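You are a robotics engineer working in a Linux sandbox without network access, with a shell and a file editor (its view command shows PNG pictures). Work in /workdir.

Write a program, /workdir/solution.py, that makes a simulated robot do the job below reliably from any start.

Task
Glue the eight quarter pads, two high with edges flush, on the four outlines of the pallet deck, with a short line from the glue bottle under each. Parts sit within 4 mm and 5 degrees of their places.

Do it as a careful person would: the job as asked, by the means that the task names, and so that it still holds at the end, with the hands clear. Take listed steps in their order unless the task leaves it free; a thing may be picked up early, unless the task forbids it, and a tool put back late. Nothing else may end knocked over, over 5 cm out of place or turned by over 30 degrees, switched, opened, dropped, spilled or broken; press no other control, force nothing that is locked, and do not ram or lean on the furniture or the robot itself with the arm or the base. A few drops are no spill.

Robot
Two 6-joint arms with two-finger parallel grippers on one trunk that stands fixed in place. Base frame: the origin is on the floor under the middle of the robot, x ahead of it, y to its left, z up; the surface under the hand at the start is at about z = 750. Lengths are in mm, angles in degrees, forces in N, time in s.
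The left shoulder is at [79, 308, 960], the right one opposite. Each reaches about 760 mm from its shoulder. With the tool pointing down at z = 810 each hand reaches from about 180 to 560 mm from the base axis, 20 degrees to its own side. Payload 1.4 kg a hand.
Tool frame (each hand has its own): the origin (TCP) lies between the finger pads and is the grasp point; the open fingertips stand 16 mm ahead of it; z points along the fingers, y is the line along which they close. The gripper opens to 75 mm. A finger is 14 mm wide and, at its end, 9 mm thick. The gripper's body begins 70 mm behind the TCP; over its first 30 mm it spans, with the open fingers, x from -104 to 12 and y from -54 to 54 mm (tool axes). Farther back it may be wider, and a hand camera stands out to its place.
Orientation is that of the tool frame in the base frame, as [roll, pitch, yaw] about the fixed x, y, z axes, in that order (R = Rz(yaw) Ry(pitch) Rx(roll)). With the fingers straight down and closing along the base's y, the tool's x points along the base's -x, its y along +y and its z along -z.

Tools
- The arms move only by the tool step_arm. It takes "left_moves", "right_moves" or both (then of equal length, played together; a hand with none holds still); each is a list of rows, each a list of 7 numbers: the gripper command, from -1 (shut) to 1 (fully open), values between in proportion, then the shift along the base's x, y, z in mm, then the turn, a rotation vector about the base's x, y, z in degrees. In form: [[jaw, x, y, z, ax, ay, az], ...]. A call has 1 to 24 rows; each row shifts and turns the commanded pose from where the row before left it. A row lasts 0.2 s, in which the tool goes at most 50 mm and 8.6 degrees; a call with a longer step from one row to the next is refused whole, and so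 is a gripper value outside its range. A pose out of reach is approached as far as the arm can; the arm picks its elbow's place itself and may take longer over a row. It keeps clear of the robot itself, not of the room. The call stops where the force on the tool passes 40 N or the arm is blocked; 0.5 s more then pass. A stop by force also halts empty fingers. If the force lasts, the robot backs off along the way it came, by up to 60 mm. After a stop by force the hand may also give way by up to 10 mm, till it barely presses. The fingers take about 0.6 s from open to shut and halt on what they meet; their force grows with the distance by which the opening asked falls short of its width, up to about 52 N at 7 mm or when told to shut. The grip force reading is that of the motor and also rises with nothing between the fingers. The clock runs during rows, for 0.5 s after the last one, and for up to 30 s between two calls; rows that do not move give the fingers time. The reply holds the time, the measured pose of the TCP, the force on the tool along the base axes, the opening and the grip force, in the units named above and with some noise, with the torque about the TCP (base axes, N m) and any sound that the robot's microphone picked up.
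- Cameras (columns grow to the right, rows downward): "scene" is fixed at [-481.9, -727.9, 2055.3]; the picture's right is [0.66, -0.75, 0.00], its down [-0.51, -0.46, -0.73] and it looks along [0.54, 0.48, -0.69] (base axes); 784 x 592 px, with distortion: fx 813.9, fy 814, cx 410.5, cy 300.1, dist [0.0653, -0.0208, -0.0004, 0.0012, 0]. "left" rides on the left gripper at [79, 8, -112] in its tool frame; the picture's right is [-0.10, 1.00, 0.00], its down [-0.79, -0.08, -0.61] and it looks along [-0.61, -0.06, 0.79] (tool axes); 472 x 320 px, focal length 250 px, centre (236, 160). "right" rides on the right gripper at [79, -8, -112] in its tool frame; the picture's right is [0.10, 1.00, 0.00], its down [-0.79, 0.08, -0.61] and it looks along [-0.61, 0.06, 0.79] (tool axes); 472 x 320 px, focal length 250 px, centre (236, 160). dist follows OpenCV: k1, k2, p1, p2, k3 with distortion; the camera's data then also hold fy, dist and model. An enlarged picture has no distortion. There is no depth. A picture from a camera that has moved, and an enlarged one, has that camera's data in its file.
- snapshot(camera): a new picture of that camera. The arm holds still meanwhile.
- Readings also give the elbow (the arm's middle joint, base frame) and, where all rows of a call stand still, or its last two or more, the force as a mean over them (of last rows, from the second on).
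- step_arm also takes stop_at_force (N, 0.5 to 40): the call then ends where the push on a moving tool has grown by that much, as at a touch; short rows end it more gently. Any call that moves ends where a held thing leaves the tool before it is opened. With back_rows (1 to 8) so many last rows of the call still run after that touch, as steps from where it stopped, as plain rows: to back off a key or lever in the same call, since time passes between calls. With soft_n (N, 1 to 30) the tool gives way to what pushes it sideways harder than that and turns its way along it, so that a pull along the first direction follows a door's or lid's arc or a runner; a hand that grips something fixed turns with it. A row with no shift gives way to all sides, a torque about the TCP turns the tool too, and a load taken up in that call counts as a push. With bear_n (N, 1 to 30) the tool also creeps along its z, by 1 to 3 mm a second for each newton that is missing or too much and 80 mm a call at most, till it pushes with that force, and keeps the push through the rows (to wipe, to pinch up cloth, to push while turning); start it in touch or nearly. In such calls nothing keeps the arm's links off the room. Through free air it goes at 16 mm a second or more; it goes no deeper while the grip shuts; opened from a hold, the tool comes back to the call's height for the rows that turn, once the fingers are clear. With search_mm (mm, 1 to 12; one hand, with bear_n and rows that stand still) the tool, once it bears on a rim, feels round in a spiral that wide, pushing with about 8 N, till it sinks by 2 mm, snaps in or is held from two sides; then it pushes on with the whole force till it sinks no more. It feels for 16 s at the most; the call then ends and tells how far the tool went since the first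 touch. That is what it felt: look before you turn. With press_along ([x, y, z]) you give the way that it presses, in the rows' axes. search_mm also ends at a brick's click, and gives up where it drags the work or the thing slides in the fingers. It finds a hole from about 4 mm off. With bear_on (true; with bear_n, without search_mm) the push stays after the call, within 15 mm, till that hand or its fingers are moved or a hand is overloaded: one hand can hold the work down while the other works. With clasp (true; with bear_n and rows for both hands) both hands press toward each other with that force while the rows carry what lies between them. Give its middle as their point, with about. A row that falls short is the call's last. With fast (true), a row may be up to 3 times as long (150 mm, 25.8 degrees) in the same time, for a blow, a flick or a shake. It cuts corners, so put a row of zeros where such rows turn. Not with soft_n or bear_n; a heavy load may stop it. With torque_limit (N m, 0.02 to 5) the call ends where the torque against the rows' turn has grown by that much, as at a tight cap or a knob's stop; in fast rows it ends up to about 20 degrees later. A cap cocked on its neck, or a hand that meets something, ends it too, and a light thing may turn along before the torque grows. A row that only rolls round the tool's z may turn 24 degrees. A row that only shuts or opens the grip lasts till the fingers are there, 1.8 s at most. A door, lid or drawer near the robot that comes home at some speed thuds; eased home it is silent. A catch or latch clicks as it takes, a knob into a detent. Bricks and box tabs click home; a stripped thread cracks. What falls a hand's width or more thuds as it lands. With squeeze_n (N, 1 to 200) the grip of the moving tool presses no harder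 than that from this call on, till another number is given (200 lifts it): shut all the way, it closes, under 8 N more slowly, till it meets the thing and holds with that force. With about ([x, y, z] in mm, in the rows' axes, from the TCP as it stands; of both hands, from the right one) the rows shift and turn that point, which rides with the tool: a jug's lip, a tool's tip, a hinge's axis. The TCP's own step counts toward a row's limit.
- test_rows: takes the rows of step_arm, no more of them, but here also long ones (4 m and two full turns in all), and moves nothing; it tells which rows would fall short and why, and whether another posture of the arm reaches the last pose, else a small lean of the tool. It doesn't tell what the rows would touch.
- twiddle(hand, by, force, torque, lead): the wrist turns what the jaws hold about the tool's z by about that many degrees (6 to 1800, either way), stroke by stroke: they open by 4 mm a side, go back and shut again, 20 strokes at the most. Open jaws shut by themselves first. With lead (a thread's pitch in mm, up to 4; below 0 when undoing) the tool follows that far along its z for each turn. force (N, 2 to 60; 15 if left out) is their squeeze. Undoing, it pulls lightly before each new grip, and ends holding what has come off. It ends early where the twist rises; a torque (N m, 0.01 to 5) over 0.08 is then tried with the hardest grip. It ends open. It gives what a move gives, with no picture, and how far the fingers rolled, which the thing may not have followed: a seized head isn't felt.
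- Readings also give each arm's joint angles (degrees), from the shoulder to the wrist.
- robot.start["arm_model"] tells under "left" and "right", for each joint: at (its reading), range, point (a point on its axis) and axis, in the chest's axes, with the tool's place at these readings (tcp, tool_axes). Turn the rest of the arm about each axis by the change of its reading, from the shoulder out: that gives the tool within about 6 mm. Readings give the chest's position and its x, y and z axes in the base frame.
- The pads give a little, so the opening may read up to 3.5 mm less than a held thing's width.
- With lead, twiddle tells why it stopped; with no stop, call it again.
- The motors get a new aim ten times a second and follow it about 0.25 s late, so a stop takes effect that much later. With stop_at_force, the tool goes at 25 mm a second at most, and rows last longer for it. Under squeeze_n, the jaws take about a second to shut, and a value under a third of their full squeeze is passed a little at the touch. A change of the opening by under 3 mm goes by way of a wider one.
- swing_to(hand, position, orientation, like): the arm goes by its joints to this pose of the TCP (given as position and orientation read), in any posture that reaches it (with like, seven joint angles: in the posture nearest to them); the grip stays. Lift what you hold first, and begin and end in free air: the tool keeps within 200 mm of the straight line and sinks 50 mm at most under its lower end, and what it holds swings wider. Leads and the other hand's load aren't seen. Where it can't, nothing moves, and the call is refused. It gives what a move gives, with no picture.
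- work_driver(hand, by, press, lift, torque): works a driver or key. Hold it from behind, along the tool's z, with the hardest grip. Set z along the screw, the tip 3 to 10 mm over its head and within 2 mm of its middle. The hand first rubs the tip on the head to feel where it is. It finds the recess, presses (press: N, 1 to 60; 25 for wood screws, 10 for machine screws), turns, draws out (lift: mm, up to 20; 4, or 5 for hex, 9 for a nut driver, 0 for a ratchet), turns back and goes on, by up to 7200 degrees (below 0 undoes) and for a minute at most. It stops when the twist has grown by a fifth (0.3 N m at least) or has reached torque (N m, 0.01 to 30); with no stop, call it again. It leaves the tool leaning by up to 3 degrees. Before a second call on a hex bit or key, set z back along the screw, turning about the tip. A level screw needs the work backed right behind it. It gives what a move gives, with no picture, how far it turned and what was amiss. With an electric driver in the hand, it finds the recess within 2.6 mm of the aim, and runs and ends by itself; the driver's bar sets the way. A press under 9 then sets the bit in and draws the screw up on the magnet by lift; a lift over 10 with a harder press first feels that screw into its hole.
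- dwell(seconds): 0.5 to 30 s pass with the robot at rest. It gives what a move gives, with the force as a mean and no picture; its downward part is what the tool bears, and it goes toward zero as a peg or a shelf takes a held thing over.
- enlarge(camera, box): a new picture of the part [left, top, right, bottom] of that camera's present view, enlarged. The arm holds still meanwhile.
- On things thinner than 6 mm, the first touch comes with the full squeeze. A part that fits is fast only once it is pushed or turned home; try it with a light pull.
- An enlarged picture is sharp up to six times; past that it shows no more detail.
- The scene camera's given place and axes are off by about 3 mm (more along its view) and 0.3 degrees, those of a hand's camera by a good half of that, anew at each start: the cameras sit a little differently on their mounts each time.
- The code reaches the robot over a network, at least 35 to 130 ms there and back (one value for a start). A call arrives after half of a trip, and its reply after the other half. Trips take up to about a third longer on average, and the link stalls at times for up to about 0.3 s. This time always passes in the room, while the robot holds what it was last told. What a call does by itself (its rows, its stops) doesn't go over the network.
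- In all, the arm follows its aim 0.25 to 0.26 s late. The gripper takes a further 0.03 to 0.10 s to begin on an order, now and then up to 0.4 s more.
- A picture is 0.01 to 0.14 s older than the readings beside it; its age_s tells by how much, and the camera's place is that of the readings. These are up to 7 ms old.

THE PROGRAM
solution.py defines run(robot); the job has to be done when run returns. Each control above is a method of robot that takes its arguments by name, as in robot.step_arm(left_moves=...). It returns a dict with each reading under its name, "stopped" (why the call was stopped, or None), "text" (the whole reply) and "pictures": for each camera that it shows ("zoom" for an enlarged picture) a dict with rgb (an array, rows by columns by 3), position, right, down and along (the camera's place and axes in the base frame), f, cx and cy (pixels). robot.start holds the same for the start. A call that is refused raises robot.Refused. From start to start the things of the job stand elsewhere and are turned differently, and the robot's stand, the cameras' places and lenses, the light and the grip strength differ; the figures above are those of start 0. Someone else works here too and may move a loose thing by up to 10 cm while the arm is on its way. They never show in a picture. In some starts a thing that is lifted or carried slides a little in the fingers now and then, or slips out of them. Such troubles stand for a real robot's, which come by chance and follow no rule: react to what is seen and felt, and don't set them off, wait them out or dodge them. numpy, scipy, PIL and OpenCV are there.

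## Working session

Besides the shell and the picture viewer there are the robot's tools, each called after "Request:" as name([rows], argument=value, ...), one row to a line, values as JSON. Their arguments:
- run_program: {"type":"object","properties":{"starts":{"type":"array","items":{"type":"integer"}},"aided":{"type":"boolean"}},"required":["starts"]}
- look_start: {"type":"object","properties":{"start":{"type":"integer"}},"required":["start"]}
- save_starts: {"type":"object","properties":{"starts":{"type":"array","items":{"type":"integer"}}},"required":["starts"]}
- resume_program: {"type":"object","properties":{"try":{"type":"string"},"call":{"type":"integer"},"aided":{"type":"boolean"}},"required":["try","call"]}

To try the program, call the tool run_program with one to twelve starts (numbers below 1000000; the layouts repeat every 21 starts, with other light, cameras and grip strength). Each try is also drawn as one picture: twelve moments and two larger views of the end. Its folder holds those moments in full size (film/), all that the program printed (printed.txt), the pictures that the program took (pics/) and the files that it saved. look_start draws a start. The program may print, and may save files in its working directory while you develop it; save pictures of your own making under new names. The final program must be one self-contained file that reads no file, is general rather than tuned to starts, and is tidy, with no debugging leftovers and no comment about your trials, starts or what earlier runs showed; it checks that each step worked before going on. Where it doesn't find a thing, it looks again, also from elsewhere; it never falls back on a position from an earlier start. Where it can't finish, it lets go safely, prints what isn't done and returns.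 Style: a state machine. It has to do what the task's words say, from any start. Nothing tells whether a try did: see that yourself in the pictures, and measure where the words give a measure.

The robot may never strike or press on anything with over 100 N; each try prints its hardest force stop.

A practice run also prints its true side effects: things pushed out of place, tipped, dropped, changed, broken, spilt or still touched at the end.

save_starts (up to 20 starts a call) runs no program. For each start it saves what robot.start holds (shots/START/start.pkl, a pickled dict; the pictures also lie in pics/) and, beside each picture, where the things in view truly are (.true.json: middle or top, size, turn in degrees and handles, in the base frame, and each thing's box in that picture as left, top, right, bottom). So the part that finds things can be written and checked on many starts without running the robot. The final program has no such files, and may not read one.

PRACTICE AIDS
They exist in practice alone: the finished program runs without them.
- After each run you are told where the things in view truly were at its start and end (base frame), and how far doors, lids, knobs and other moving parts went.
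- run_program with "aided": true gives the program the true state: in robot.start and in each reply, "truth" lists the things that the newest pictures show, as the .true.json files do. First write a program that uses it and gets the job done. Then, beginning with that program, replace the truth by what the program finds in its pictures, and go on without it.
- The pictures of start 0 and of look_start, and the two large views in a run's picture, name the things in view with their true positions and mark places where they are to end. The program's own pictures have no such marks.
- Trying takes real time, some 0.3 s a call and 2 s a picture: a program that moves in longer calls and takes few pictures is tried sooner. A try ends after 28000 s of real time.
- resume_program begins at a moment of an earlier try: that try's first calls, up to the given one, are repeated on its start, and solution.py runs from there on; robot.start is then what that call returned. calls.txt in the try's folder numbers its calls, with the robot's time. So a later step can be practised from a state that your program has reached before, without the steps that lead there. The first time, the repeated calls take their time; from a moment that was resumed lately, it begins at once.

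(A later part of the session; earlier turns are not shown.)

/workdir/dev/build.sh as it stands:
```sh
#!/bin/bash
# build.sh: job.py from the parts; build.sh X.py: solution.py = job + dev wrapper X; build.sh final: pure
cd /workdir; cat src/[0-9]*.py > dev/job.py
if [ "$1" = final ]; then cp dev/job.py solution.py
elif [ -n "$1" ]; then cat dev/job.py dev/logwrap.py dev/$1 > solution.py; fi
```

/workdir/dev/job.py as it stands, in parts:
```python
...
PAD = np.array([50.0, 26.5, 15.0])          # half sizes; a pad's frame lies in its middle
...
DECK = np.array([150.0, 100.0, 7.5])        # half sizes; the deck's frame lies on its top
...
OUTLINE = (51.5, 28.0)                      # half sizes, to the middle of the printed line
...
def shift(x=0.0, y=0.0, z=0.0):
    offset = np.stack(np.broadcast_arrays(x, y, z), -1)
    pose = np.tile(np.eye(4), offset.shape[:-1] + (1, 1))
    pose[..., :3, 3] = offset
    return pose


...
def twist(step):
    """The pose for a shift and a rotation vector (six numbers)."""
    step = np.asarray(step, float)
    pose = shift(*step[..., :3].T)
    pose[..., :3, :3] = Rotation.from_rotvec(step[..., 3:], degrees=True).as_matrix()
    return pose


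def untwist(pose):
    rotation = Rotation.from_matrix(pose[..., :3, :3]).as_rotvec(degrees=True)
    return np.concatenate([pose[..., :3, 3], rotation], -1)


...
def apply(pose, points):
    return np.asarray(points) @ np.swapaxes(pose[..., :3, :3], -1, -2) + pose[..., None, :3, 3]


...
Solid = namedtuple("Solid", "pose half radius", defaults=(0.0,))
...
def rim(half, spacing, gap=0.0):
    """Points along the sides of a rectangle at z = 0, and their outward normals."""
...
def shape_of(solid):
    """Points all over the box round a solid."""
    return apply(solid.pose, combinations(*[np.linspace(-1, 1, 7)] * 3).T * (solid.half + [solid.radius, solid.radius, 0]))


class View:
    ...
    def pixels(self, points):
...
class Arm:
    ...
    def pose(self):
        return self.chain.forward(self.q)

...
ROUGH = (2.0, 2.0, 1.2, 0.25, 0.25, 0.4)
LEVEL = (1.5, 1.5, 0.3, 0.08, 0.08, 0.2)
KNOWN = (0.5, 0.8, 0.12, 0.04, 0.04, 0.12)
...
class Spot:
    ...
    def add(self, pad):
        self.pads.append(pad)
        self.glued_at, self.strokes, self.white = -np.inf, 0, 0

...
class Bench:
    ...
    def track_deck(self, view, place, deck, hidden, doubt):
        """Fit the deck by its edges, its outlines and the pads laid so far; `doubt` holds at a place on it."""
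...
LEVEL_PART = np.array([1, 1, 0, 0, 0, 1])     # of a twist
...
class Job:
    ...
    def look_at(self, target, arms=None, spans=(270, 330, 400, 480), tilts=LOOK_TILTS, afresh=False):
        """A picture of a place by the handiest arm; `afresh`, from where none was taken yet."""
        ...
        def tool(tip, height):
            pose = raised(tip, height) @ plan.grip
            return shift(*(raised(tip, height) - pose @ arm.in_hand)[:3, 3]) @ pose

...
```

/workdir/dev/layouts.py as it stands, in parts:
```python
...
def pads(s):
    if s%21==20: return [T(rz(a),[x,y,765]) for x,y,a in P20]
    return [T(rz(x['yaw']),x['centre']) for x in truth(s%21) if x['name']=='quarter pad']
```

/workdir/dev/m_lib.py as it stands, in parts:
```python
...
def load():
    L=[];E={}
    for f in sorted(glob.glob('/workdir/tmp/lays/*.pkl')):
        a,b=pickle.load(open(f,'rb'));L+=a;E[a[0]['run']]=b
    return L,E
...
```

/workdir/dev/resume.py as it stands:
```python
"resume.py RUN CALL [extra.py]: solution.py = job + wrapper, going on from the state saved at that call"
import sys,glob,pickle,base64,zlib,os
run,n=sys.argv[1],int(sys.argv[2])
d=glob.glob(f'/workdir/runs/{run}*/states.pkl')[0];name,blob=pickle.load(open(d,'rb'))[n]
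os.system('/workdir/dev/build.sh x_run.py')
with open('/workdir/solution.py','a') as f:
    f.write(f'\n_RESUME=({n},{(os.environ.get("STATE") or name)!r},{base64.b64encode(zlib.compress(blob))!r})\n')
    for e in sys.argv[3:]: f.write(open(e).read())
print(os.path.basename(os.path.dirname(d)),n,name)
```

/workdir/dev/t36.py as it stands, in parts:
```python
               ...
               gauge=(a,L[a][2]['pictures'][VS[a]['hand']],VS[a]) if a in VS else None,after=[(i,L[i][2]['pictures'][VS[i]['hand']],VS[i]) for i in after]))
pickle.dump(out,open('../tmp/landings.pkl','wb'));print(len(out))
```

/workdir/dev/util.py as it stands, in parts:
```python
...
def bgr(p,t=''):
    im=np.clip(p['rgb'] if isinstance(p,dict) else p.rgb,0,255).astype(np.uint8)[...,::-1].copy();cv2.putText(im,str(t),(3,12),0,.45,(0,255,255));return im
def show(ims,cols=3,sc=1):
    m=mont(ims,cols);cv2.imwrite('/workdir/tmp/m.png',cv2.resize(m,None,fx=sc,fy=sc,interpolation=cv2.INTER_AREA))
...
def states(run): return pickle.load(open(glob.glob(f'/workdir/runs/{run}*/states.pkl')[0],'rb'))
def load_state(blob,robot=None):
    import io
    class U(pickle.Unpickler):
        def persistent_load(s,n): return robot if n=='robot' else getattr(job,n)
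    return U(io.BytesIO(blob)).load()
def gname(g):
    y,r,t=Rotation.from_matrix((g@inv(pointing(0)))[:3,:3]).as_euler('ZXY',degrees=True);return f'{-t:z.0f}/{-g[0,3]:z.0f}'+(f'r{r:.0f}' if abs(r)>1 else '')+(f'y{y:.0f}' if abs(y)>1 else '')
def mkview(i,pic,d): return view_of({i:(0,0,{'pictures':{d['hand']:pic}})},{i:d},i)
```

```bash
cd /workdir/dev; cat > t38.py <<'E'
from util import *
def best(b,v,spot,deck,hid,doubts,gain):
    fits=[b.track_deck(v,spot.place,deck,hid,d) for d in doubts]
    f=max(enumerate(fits),key=lambda kf:kf[1].found*(1-gain*kf[0])-2*kf[0])[1]
    return f
R=[]
for c in pickle.load(open('../tmp/landings.pkl','rb')):
    J=load_state(c['job']);E=load_state(c['end']);b=J.bench;spot=J.task.spot;res=[]
    V=[mkview(*x) for x in c['views']]
    for first,later,gain in (((LEVEL,ROUGH),(KNOWN,LEVEL,ROUGH),0.03),((ROUGH,),(KNOWN,ROUGH),0.05),((ROUGH,),(ROUGH,),0.0)):
        deck=b.deck;fs=[]
        for n,v in enumerate(V):
            hid=[shape_of(Solid(v.tool@E.arm.in_hand,PAD+1))]
            f=best(b,v,spot,deck,hid,later if n else first,gain);fs.append(f.found/max(f.shown,1))
            if f.found>=.45*f.shown-5: deck=f.pose
        res.append(np.r_[untwist(inv(deck@E.landing.goal)@v.tool@E.arm.in_hand)[:3],fs[-1]])
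    R.append((c['run'],c['call'],b.spots.index(spot),len(spot.pads),gname(J.task.grip),E.landing.error[:3],np.array(res),np.sign(E.landing.goal[0,0])))
pickle.dump(R,open('../tmp/r.pkl','wb'))
print('old z',np.percentile([r[5][2] for r in R],[1,5,25,50,75,95,99]),np.std([r[5][2] for r in R]))
for k in range(3): print(k,np.percentile([r[6][k,2] for r in R],[1,5,25,50,75,95,99]),np.std([r[6][k,2] for r in R]),np.mean([r[6][k,3] for r in R]))
for r in R:
    if norm(r[6][:2,:2]-r[5][:2],axis=1).max()>1.2: print(*r[:5],r[7],r[5].round(1),*r[6].round(1))
E
python t38.py
```

```text
old z [-1.39 -0.74 -0.3   0.12  0.56  1.54  2.47] 0.7356228700017975
0 [-2.1  -1.45 -0.43 -0.07  0.38  1.51  2.36] 0.8210552478219321 0.9323826192288763
1 [-2.15 -1.49 -0.54 -0.1   0.32  1.55  2.29] 0.9086169717821494 0.9354541476660899
2 [-2.82 -1.49 -0.59 -0.07  0.34  1.61  2.3 ] 0.9847376595035233 0.9392304303034736
031_start60 417 1 1 28/0 -1.0 [ 1.3 -0.1  0.8] [ 2.3  1.7 -1.5  0.8] [ 3.3  1.5 -1.6  0.9] [ 1.3  0.4 -1.1  0.9]
031_start61 419 1 1 35/0 -1.0 [0.  0.9 1.6] [-1.6  1.2  0.9  0.9] [-1.8  1.4  1.1  0.9] [-1.1  1.1  1.   0.9]
031_start63 142 1 0 28/24 1.0 [0.3 1.  1.3] [-0.3  1.9  2.   1. ] [-0.8  2.   2.3  1. ] [-0.6  1.9  2.5  1. ]
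031_start63 493 1 1 35/0 1.0 [-0.1 -1.3  0.8] [ 4.  -3.8 -1.5  0.8] [ 4.  -3.8 -1.5  0.8] [ 4.1 -3.7 -1.5  0.7]
036_start49 360 2 0 28/-20 1.0 [-0.2  0.9  1.1] [-0.4  0.4  1.5  0.7] [1.9 0.5 1.  0.7] [2.6 0.3 1.5 0.7]
037_start71 112 0 0 35/0 1.0 [0.5 0.6 2.9] [ 2.9 -2.7  0.5  0.8] [ 2.9 -2.7  0.5  0.8] [ 2.9 -2.5  0.3  0.8]
037_start71 185 2 0 0/0 1.0 [ 0.2 -0.1  1.4] [ 0.4  1.1 -0.3  0.6] [ 0.4  1.1 -0.3  0.6] [ 0.3  1.1 -0.8  0.6]
037_start71 372 0 1 35/24 1.0 [ 0.1 -0.7  2.8] [ 2.1 -3.3  0.6  0.9] [ 2.2 -3.2  0.5  0.9] [ 2.2 -3.3  0.5  0.9]
037_start76 313 1 1 28/0 -1.0 [ 0.4  0.  -0.4] [ 1.3 -0.3 -0.1  0.6] [ 1.4 -0.6  0.2  0.6] [ 2.3 -1.4 -1.3  0.6]
```

```bash
cd /workdir/dev; cat > t39.py <<'E'
from util import *
C={(c['run'],c['call']):c for c in pickle.load(open('../tmp/landings.pkl','rb'))};ims=[]
for run,call in (('031_start63',493),('031_start60',417)):
    c=C[run,call];J=load_state(c['job']);E=load_state(c['end']);b=J.bench;spot=J.task.spot
    V=[mkview(*x) for x in c['views']];deck=b.deck
    for n,v in enumerate(V):
        hid=[shape_of(Solid(v.tool@E.arm.in_hand,PAD+1))]
        fits=[b.track_deck(v,spot.place,deck,hid,d) for d in ((KNOWN,LEVEL,ROUGH) if n else (LEVEL,ROUGH))]
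        print(run,n,[(f.found,f.shown,untwist(inv(b.deck@spot.place)@f.pose@spot.place)[:3].round(1)) for f in fits])
        deck=max(enumerate(fits),key=lambda kf:kf[1].found*(1-.03*kf[0])-2*kf[0])[1].pose
        if n in (0,len(V)-1):
            im=cv2.resize(bgr(v,n),None,fx=2,fy=2,interpolation=cv2.INTER_CUBIC);im=np.clip(255*(im/255.)**.7,0,255).astype(np.uint8)
            def d(P,c):
                for u in v.pixels(P).reshape(-1,2): cv2.circle(im,(int((u[0]*2+.5)*16),int((u[1]*2+.5)*16)),14,c,-1,cv2.LINE_AA,4)
            for D,col in ((deck,(0,255,0)),(E.landing.deck,(255,0,0))):
                for s in b.spots:
                    d(apply(D@s.place,rim(OUTLINE,8)[0]),col);d(apply(D@s.pads[-1]@shift(z=15),rim(PAD,8)[0]),col)
                d(apply(D,rim(DECK,10)[0]),col)
            ims.append(im[:440,100:844])
show(ims,2)
E
python t39.py
```

```text
031_start63 0 [(30, 53, array([0.4, 1. , 0.1])), (33, 53, array([-1.1,  0.6,  1.6]))]
031_start63 1 [(41, 69, array([-1.2,  2.5,  1.6])), (58, 67, array([-3.9,  2.8,  1.8])), (63, 67, array([-4.2,  3.2,  2.2]))]
031_start63 2 [(54, 71, array([-3.5,  2.9,  2.3])), (48, 60, array([-3.5,  3.1,  2.5])), (51, 62, array([-3.7,  3.2,  2.6]))]
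031_start63 3 [(48, 64, array([-3.4,  3. ,  2.3])), (47, 63, array([-3.2,  3. ,  2.3])), (49, 63, array([-3.2,  2.8,  2.2]))]
031_start60 0 [(71, 83, array([-0.7, -0.6,  0.2])), (68, 83, array([-0.5, -0.5,  0.7]))]
031_start60 1 [(59, 98, array([-1.1, -0.5,  0.3])), (65, 98, array([-1.1, -0.6,  0.3])), (76, 94, array([0.7, 1.3, 2.5]))]
031_start60 2 [(72, 87, array([0.8, 2.1, 2.5])), (71, 88, array([0.9, 2.2, 2.4])), (72, 90, array([0.5, 1.3, 2.2]))]
031_start60 3 [(71, 84, array([0.8, 2.4, 2.5])), (74, 88, array([1.6, 2.5, 2.4])), (73, 87, array([1.1, 1.8, 2.3]))]
```

View /workdir/tmp/m.png

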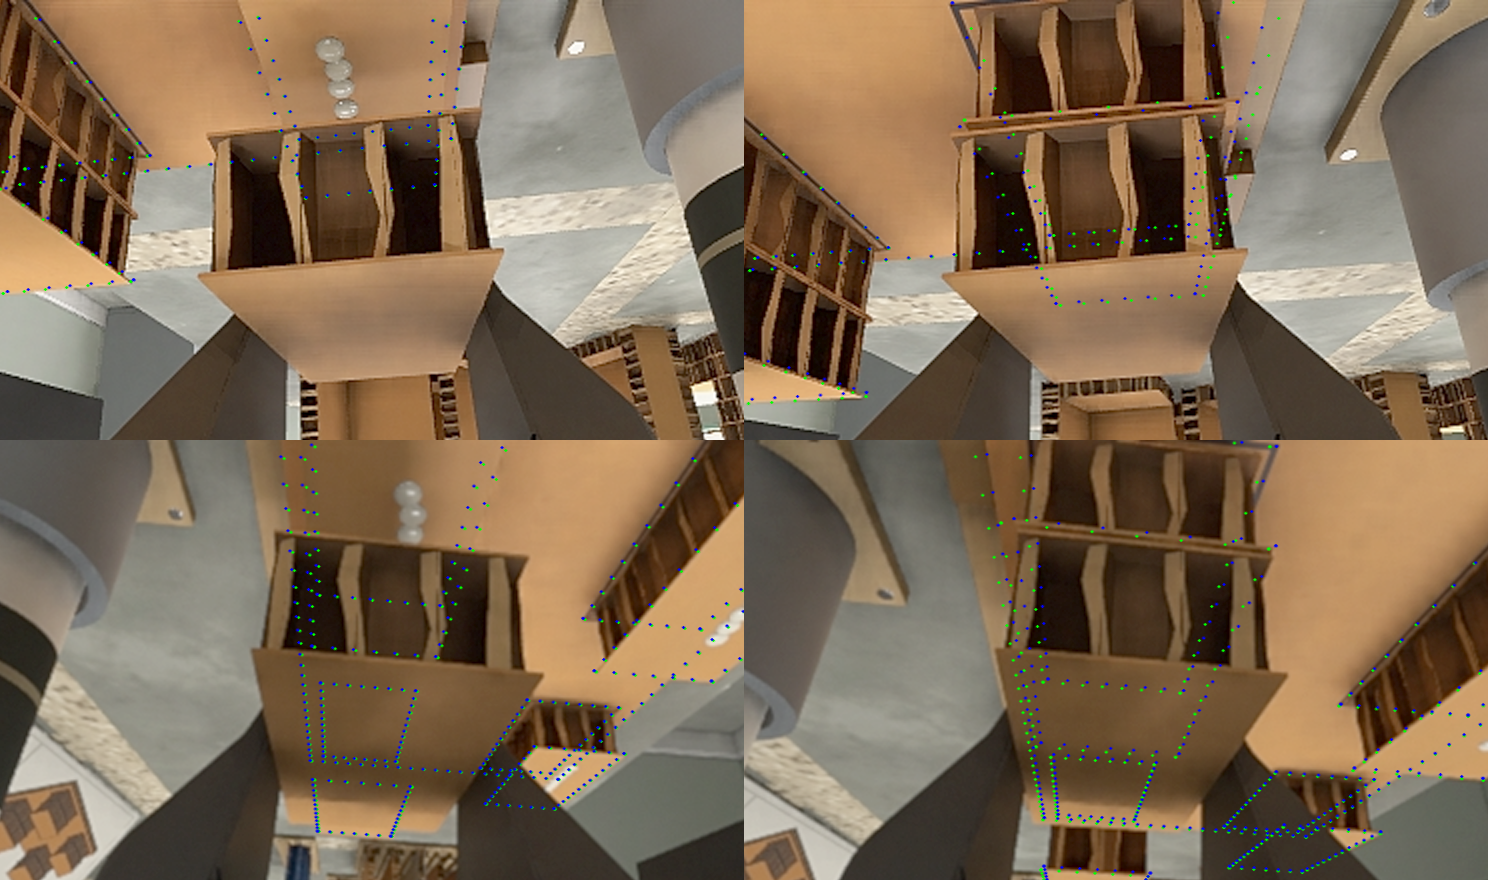

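```bash
cd /workdir/dev; cat > e_truth.py <<'E'

def main(job):
    job.state();job.look_at(job.bench.deck,spans=(400,480),afresh=True)
E
python - <<'E'
from util import *
for r in ('031_start63','031_start60'): print([(k,v[0]) for k,v in sorted(states(r).items())][-3:])
E
grep laid ../runs/031_start63/trace.txt ../runs/031_start60/trace.txt | cut -c9-
```

```text
[(518, 'fix_pad'), (523, 'check_pad'), (524, 'plan')]
[(493, 'fix_pad'), (498, 'check_pad'), (499, 'plan')]
031_start63/trace.txt: 280.5 #133 laid 0 [-0.32 -0.15 15.    0.    0.   -0.28]
031_start63/trace.txt: 351.7 #191 laid 1 [ 0.25  0.99 15.    0.    0.    0.01]
031_start63/trace.txt: 395.7 #225 laid 2 [ 0.41 -0.12 15.    0.    0.    0.14]
031_start63/trace.txt: 449.1 #259 laid 3 [ 0.12 -0.31 15.    0.    0.   -0.  ]
031_start63/trace.txt: 640.8 #362 laid 0 [ 0.16  0.23 45.    0.    0.   -0.  ]
031_start63/trace.txt: 696.0 #394 laid 2 [ 0.22  0.53 45.    0.    0.    0.05]
031_start63/trace.txt: 752.0 #431 laid 3 [-0.05 -0.08 45.    0.    0.   -0.13]
031_start63/trace.txt: 896.7 #523 laid 1 [ 0.01 -0.81 45.    0.    0.    0.2 ]
031_start60/trace.txt: 268.9 #132 laid 0 [ 0.19 -0.22 15.    0.    0.    0.04]
031_start60/trace.txt: 318.2 #164 laid 1 [ 0.34  0.86 15.    0.    0.   -0.05]
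031_start60/trace.txt: 366.6 #196 laid 2 [ 0.22 -0.6  15.    0.    0.   -0.07]
031_start60/trace.txt: 409.1 #222 laid 3 [-0.1   0.96 15.    0.    0.   -0.11]
031_start60/trace.txt: 742.0 #406 laid 0 [-0.47  0.33 45.    0.    0.    0.04]
031_start60/trace.txt: 792.4 #439 laid 1 [-1.16  0.5  45.    0.    0.    0.1 ]
031_start60/trace.txt: 836.2 #465 laid 2 [-0.09 -0.53 45.    0.    0.   -0.14]
031_start60/trace.txt: 885.9 #498 laid 3 [-0.79  0.25 45.    0.    0.   -0.11]
```

```bash
cd /workdir/dev; python resume.py 031_start63 524 e_truth.py; cat >> ../solution.py <<'E'

def main(job):
    job.look_at(job.bench.deck,spans=(400,480),afresh=True)
E
```

```text
031_start63 524 plan
```

Request:
resume_program(try="031_start63", call=524)

```text
start 63: the program ran to its end; ended at 899 s after 2 calls; force stops 0; side effects: none; picture: runs/039_start63/film.png
truly, at the start (base frame, mm): quarter pad middle [353.0, -152.0, 765.0], turned 53.0 degrees; quarter pad middle [382.0, 396.0, 765.0], turned -126.0 degrees; quarter pad middle [452.0, -242.0, 765.0], turned 92.0 degrees; quarter pad middle [637.0, 153.0, 765.0], turned 180.0 degrees; quarter pad middle [550.0, -166.0, 765.0], turned -70.0 degrees; quarter pad middle [515.0, 412.0, 765.0], turned 123.0 degrees; quarter pad middle [694.0, -111.0, 765.0], turned 11.0 degrees; quarter pad middle [634.0, 294.0, 765.0], turned 85.0 degrees; short wall middle [364.0, 655.0, 808.0], turned -90.0 degrees; short wall middle [397.0, 655.0, 808.0], turned -90.0 degrees; white divider middle [430.0, 655.0, 800.0], turned -90.0 degrees; long wall middle [463.0, 655.0, 808.0], turned -90.0 degrees; long wall middle [496.0, 655.0, 808.0], turned -90.0 degrees; corner post middle [595.0, 590.0, 821.0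], turned 180.0 degrees; pallet deck middle [465.0, 120.0, 765.0], turned -90.0 degrees; corner protector middle [495.0, -452.0, 830.0], turned 10.0 degrees
truly, at the end (base frame, mm): quarter pad middle [529.0, 208.0, 820.0], turned 90.0 degrees; quarter pad middle [527.0, 208.0, 789.0], turned -90.0 degrees; quarter pad middle [404.0, 31.0, 788.0], turned -90.0 degrees; quarter pad middle [529.0, 33.0, 788.0], turned 90.0 degrees; quarter pad middle [530.0, 34.0, 819.0], turned 91.0 degrees; quarter pad middle [404.0, 208.0, 789.0], turned 90.0 degrees; quarter pad middle [404.0, 30.0, 819.0], turned 90.0 degrees; quarter pad middle [406.0, 210.0, 819.0], turned -90.0 degrees; pallet deck middle [466.0, 121.0, 765.0], turned -90.0 degrees; corner protector middle [495.0, -452.0, 830.0], turned 10.0 degrees
cpu 1 time 899
```

```bash
cd /workdir/dev; python resume.py 031_start60 499 e_truth.py; cat >> ../solution.py <<'E'

def main(job):
    job.look_at(job.bench.deck,spans=(400,480),afresh=True)
E
```

```text
031_start60 499 plan
```

Request:
resume_program(try="031_start60", call=499)

```text
start 60: the program ran to its end; ended at 887 s after 3 calls; force stops 0; side effects: none; picture: runs/040_start60/film.png
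truly, at the start (base frame, mm): quarter pad middle [312.0, -137.0, 765.0], turned -106.0 degrees; quarter pad middle [321.0, 442.0, 765.0], turned -88.0 degrees; quarter pad middle [426.0, -181.0, 765.0], turned -88.0 degrees; quarter pad middle [410.0, 347.0, 765.0], turned -80.0 degrees; quarter pad middle [504.0, -161.0, 765.0], turned -85.0 degrees; quarter pad middle [654.0, 143.0, 765.0], turned 121.0 degrees; quarter pad middle [724.0, -8.0, 765.0], turned -96.0 degrees; quarter pad middle [524.0, 458.0, 765.0], turned 9.0 degrees; short wall middle [314.0, 655.0, 808.0], turned -90.0 degrees; short wall middle [347.0, 655.0, 808.0], turned -90.0 degrees; white divider middle [380.0, 655.0, 800.0], turned -90.0 degrees; long wall middle [413.0, 655.0, 808.0], turned -90.0 degrees; long wall middle [446.0, 655.0, 808.0], turned -90.0 degrees; corner protector middle [445.0, -452.0, 830.0], turned 10.0 degrees; corner post middle [545.0, 590.0, 821.0], turned 180.0 degrees; corner post middle [545.0, 650.0, 821.0], turned 90.0 degrees
truly, at the end (base frame, mm): quarter pad middle [356.0, 33.0, 788.0], turned -90.0 degrees; quarter pad middle [353.0, 210.0, 820.0], turned 90.0 degrees; quarter pad middle [354.0, 33.0, 819.0], turned -90.0 degrees; quarter pad middle [354.0, 208.0, 789.0], turned -90.0 degrees; quarter pad middle [480.0, 33.0, 789.0], turned -91.0 degrees; quarter pad middle [476.0, 210.0, 819.0], turned 92.0 degrees; quarter pad middle [477.0, 39.0, 819.0], turned -90.0 degrees; quarter pad middle [476.0, 209.0, 788.0], turned -90.0 degrees; short wall middle [314.0, 655.0, 808.0], turned -90.0 degrees; short wall middle [347.0, 655.0, 808.0], turned -90.0 degrees; white divider middle [380.0, 655.0, 800.0], turned -90.0 degrees; pallet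 deck middle [416.0, 121.0, 765.0], turned -90.0 degrees; long wall middle [413.0, 655.0, 808.0], turned -90.0 degrees; long wall middle [446.0, 655.0, 808.0], turned -90.0 degrees; foam-tipped glue bottle middle [597.0, 29.0, 839.0], turned -90.0 degrees
cpu 2 time 887
```

```bash
cd /workdir/dev; cat > t40.py <<'E'
from util import *
R=[];WIDE=(3,3,2,.5,.5,.5)
for c in pickle.load(open('../tmp/landings.pkl','rb')):
    if not c['after'] or c['run'][:3]=='036': continue
    J=load_state(c['job']);E=load_state(c['end']);b=J.bench;spot=J.task.spot
    n=len(spot.pads);spot.add(E.landing.goal@twist(E.landing.error*LEVEL_PART))
    v=mkview(*c['after'][0]);f=b.track_deck(v,spot.place,b.deck,(),WIDE);f=b.track_deck(v,spot.place,f.pose,(),WIDE)
    d=untwist(inv(b.deck@spot.place)@f.pose@spot.place);l=untwist(inv(b.deck@spot.place)@E.landing.deck@spot.place)
    R.append((c['run'],c['call'],b.spots.index(spot),n,float(gname(J.task.grip).split('/')[0]),J.arm.hand[0],f.found,f.shown,d,l,np.sqrt(np.diag(inv(f.information))),E.landing.error[2]))
for lo,hi in ((-30,5),(5,22),(25,30),(30,40)):
    r=[x for x in R if lo<x[4]<hi];D=np.array([x[8] for x in r]);print(lo,hi,len(r),'mean',D.mean(0),'sd',D.std(0),'formal',np.median([x[10] for x in r],0))
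for x in R:
    if x[4]>25: print(*x[:8],x[8].round(1),x[9][:3].round(1),round(x[11],1))
E
python t40.py
```

```text
-30 5 80 mean [-0.75 -0.13  0.29  0.01  0.09  0.01] sd [1.47 0.88 0.61 0.53 0.21 0.12] formal [0.15 0.15 0.34 0.21 0.14 0.08]
5 22 46 mean [-0.11  0.39  0.39 -0.09  0.02 -0.08] sd [0.99 0.97 0.84 0.3  0.3  0.16] formal [0.24 0.17 0.37 0.2  0.13 0.09]
25 30 14 mean [ 0.47  0.54  0.53  0.04 -0.02 -0.1 ] sd [1.28 0.77 1.23 0.28 0.27 0.16] formal [0.4  0.29 0.43 0.19 0.15 0.14]
30 40 20 mean [ 0.32  0.98  1.19  0.18 -0.   -0.03] sd [2.51 1.33 1.47 0.27 0.37 0.14] formal [0.5  0.31 0.43 0.2  0.15 0.16]
031_start56 117 0 0 28.0 l 298 314 [-0.9  0.6 -0.5  0.  -0.3 -0. ] [-0.6  0.7 -0.1] 0.1
031_start56 151 1 0 28.0 r 207 214 [-1.5  0.6 -0.5 -0.   0.4 -0.1] [ 0.   0.7 -0. ] -0.1
031_start56 334 1 1 35.0 r 113 132 [-0.1  1.4  0.8  0.1  0.2  0.1] [ 0.6  1.7 -0.2] 0.8
031_start57 390 1 1 35.0 l 74 75 [ 2.3  1.9 -0.6  0.5  0.  -0.3] [ 0.4  2.1 -0.3] 1.5
031_start60 417 1 1 28.0 r 107 124 [ 1.6  1.2  2.9  0.6 -0.1  0.3] [-0.2  0.5  0.2] 0.8
031_start61 419 1 1 35.0 r 113 132 [ 1.   2.5  2.6 -0.1  0.1  0. ] [-0.3  1.5  0.5] 1.6
031_start62 358 1 1 35.0 r 106 118 [-2.5  0.9  0.9  0.6  0.7  0. ] [-1.7  1.1 -0.1] 1.0
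031_start63 142 1 0 28.0 l 148 160 [-0.5 -0.3  0.1 -0.  -0.5 -0.1] [-5.2  2.2 -0.6] 1.3
031_start63 407 3 1 35.0 r 98 103 [ 0.9  0.9  0.7 -0.  -0.1  0. ] [-0.4  2.   0.1] 0.3
031_start63 493 1 1 35.0 l 63 66 [-3.1  3.   3.8  0.1  0.  -0.2] [0.6 0.5 0. ] 0.8
037_start65 152 1 0 35.0 r 213 231 [-0.4  0.5  0.4  0.1  0.3 -0.1] [ 0.1  1.4 -0.1] 0.3
037_start65 295 0 1 35.0 l 119 125 [ 0.7  0.5 -0.6 -0.  -0.3 -0. ] [-1.2  1.1 -0.3] 1.5
037_start65 324 1 1 28.0 l 71 73 [ 0.5  0.7 -1.3 -0.2 -0.2 -0.2] [-1.6  1.2 -0.2] 0.3
037_start66 119 0 0 35.0 l 275 295 [-0.4  0.1  1.2  0.2 -0.3 -0. ] [-0.9  0.4  0.2] -0.3
037_start66 203 1 0 35.0 l 81 82 [-0.  -1.6  1.3  0.1 -0.4  0. ] [-0.4  0.3  0.4] 2.4
037_start66 385 0 1 28.0 l 117 123 [ 0.5  0.6  1.4 -0.1  0.1 -0.1] [-0.5  0.2  0.2] 0.4
037_start66 418 1 1 28.0 l 77 79 [ 2.5  0.6  1.3  0.4 -0.2 -0.1] [ 2.2 -0.9  0.4] 0.7
037_start67 327 1 1 35.0 l 66 67 [-1.6  0.8  0.5  0.1 -0.   0.3] [-1.9 -0.4 -0.1] 0.1
037_start67 355 3 1 35.0 l 61 62 [-1.9 -0.5  0.7 -0.3  0.1 -0. ] [-1.6 -1.4 -0.2] 0.8
037_start68 208 3 0 28.0 r 128 148 [ 1.6  0.8  0.2 -0.3 -0.3 -0.3] [-0.1  0.9  0.2] -0.3
037_start68 346 1 1 35.0 l 85 99 [ 2.3  0.2  0.4  0.6  0.2 -0.3] [ 0.2  0.5 -0.1] 1.7
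037_start69 433 3 1 28.0 r 88 96 [ 1.9  0.2  2.5 -0.1 -0.2 -0.2] [-0.7 -0.2  0.2] -0.9
037_start71 112 0 0 35.0 l 232 282 [ 6.4  2.4  3.9  0.1 -0.1 -0. ] [6.3 0.2 0.9] 2.9
037_start71 372 0 1 35.0 l 117 152 [ 6.3  3.5  4.2  0.7 -1.2 -0.2] [ 5.4 -0.2  0.6] 2.8
037_start73 155 1 0 35.0 r 206 213 [-0.8 -0.5 -0.7 -0.2  0.2 -0.1] [ 0.1  1.1 -0.2] 1.3
037_start73 190 2 0 35.0 r 68 72 [-1.8 -0.9 -0.2 -0.   0.5 -0.1] [-1.1 -0.1 -0.1] 1.4
037_start73 415 1 1 35.0 l 60 65 [-1.7  1.4  2.1  0.4  0.  -0.1] [-1.1  0.3  0.1] 0.6
037_start74 338 0 1 28.0 l 106 128 [-1.1  2.   1.  -0.3 -0.1 -0.2] [-1.   1.3  0. ] 0.8
037_start75 150 1 0 28.0 r 228 239 [ 0.7  0.2 -0.8  0.   0.2 -0.4] [ 1.3  0.3 -0.5] 0.2
037_start76 147 1 0 28.0 r 176 196 [-0.1 -1.2 -0.5 -0.   0.3 -0. ] [ 0.6  1.  -0.1] 0.1
037_start76 313 1 1 28.0 r 94 121 [ 2.3 -0.1  1.7  0.6  0.1 -0.1] [0.5 1.4 0. ] -0.4
037_start77 116 0 0 35.0 l 250 266 [-1.1  0.4  0.1  0.1 -0.2  0. ] [-1.6 -0.4  0. ] 0.4
037_start77 147 1 0 28.0 r 214 238 [-0.7  1.7 -0.2  0.1  0.3  0. ] [-0.7  2.4  0.1] -0.3
037_start77 346 1 1 35.0 r 118 126 [1.9 2.6 2.3 0.4 0.1 0.2] [-0.2  2.1  0.1] -0.1
```

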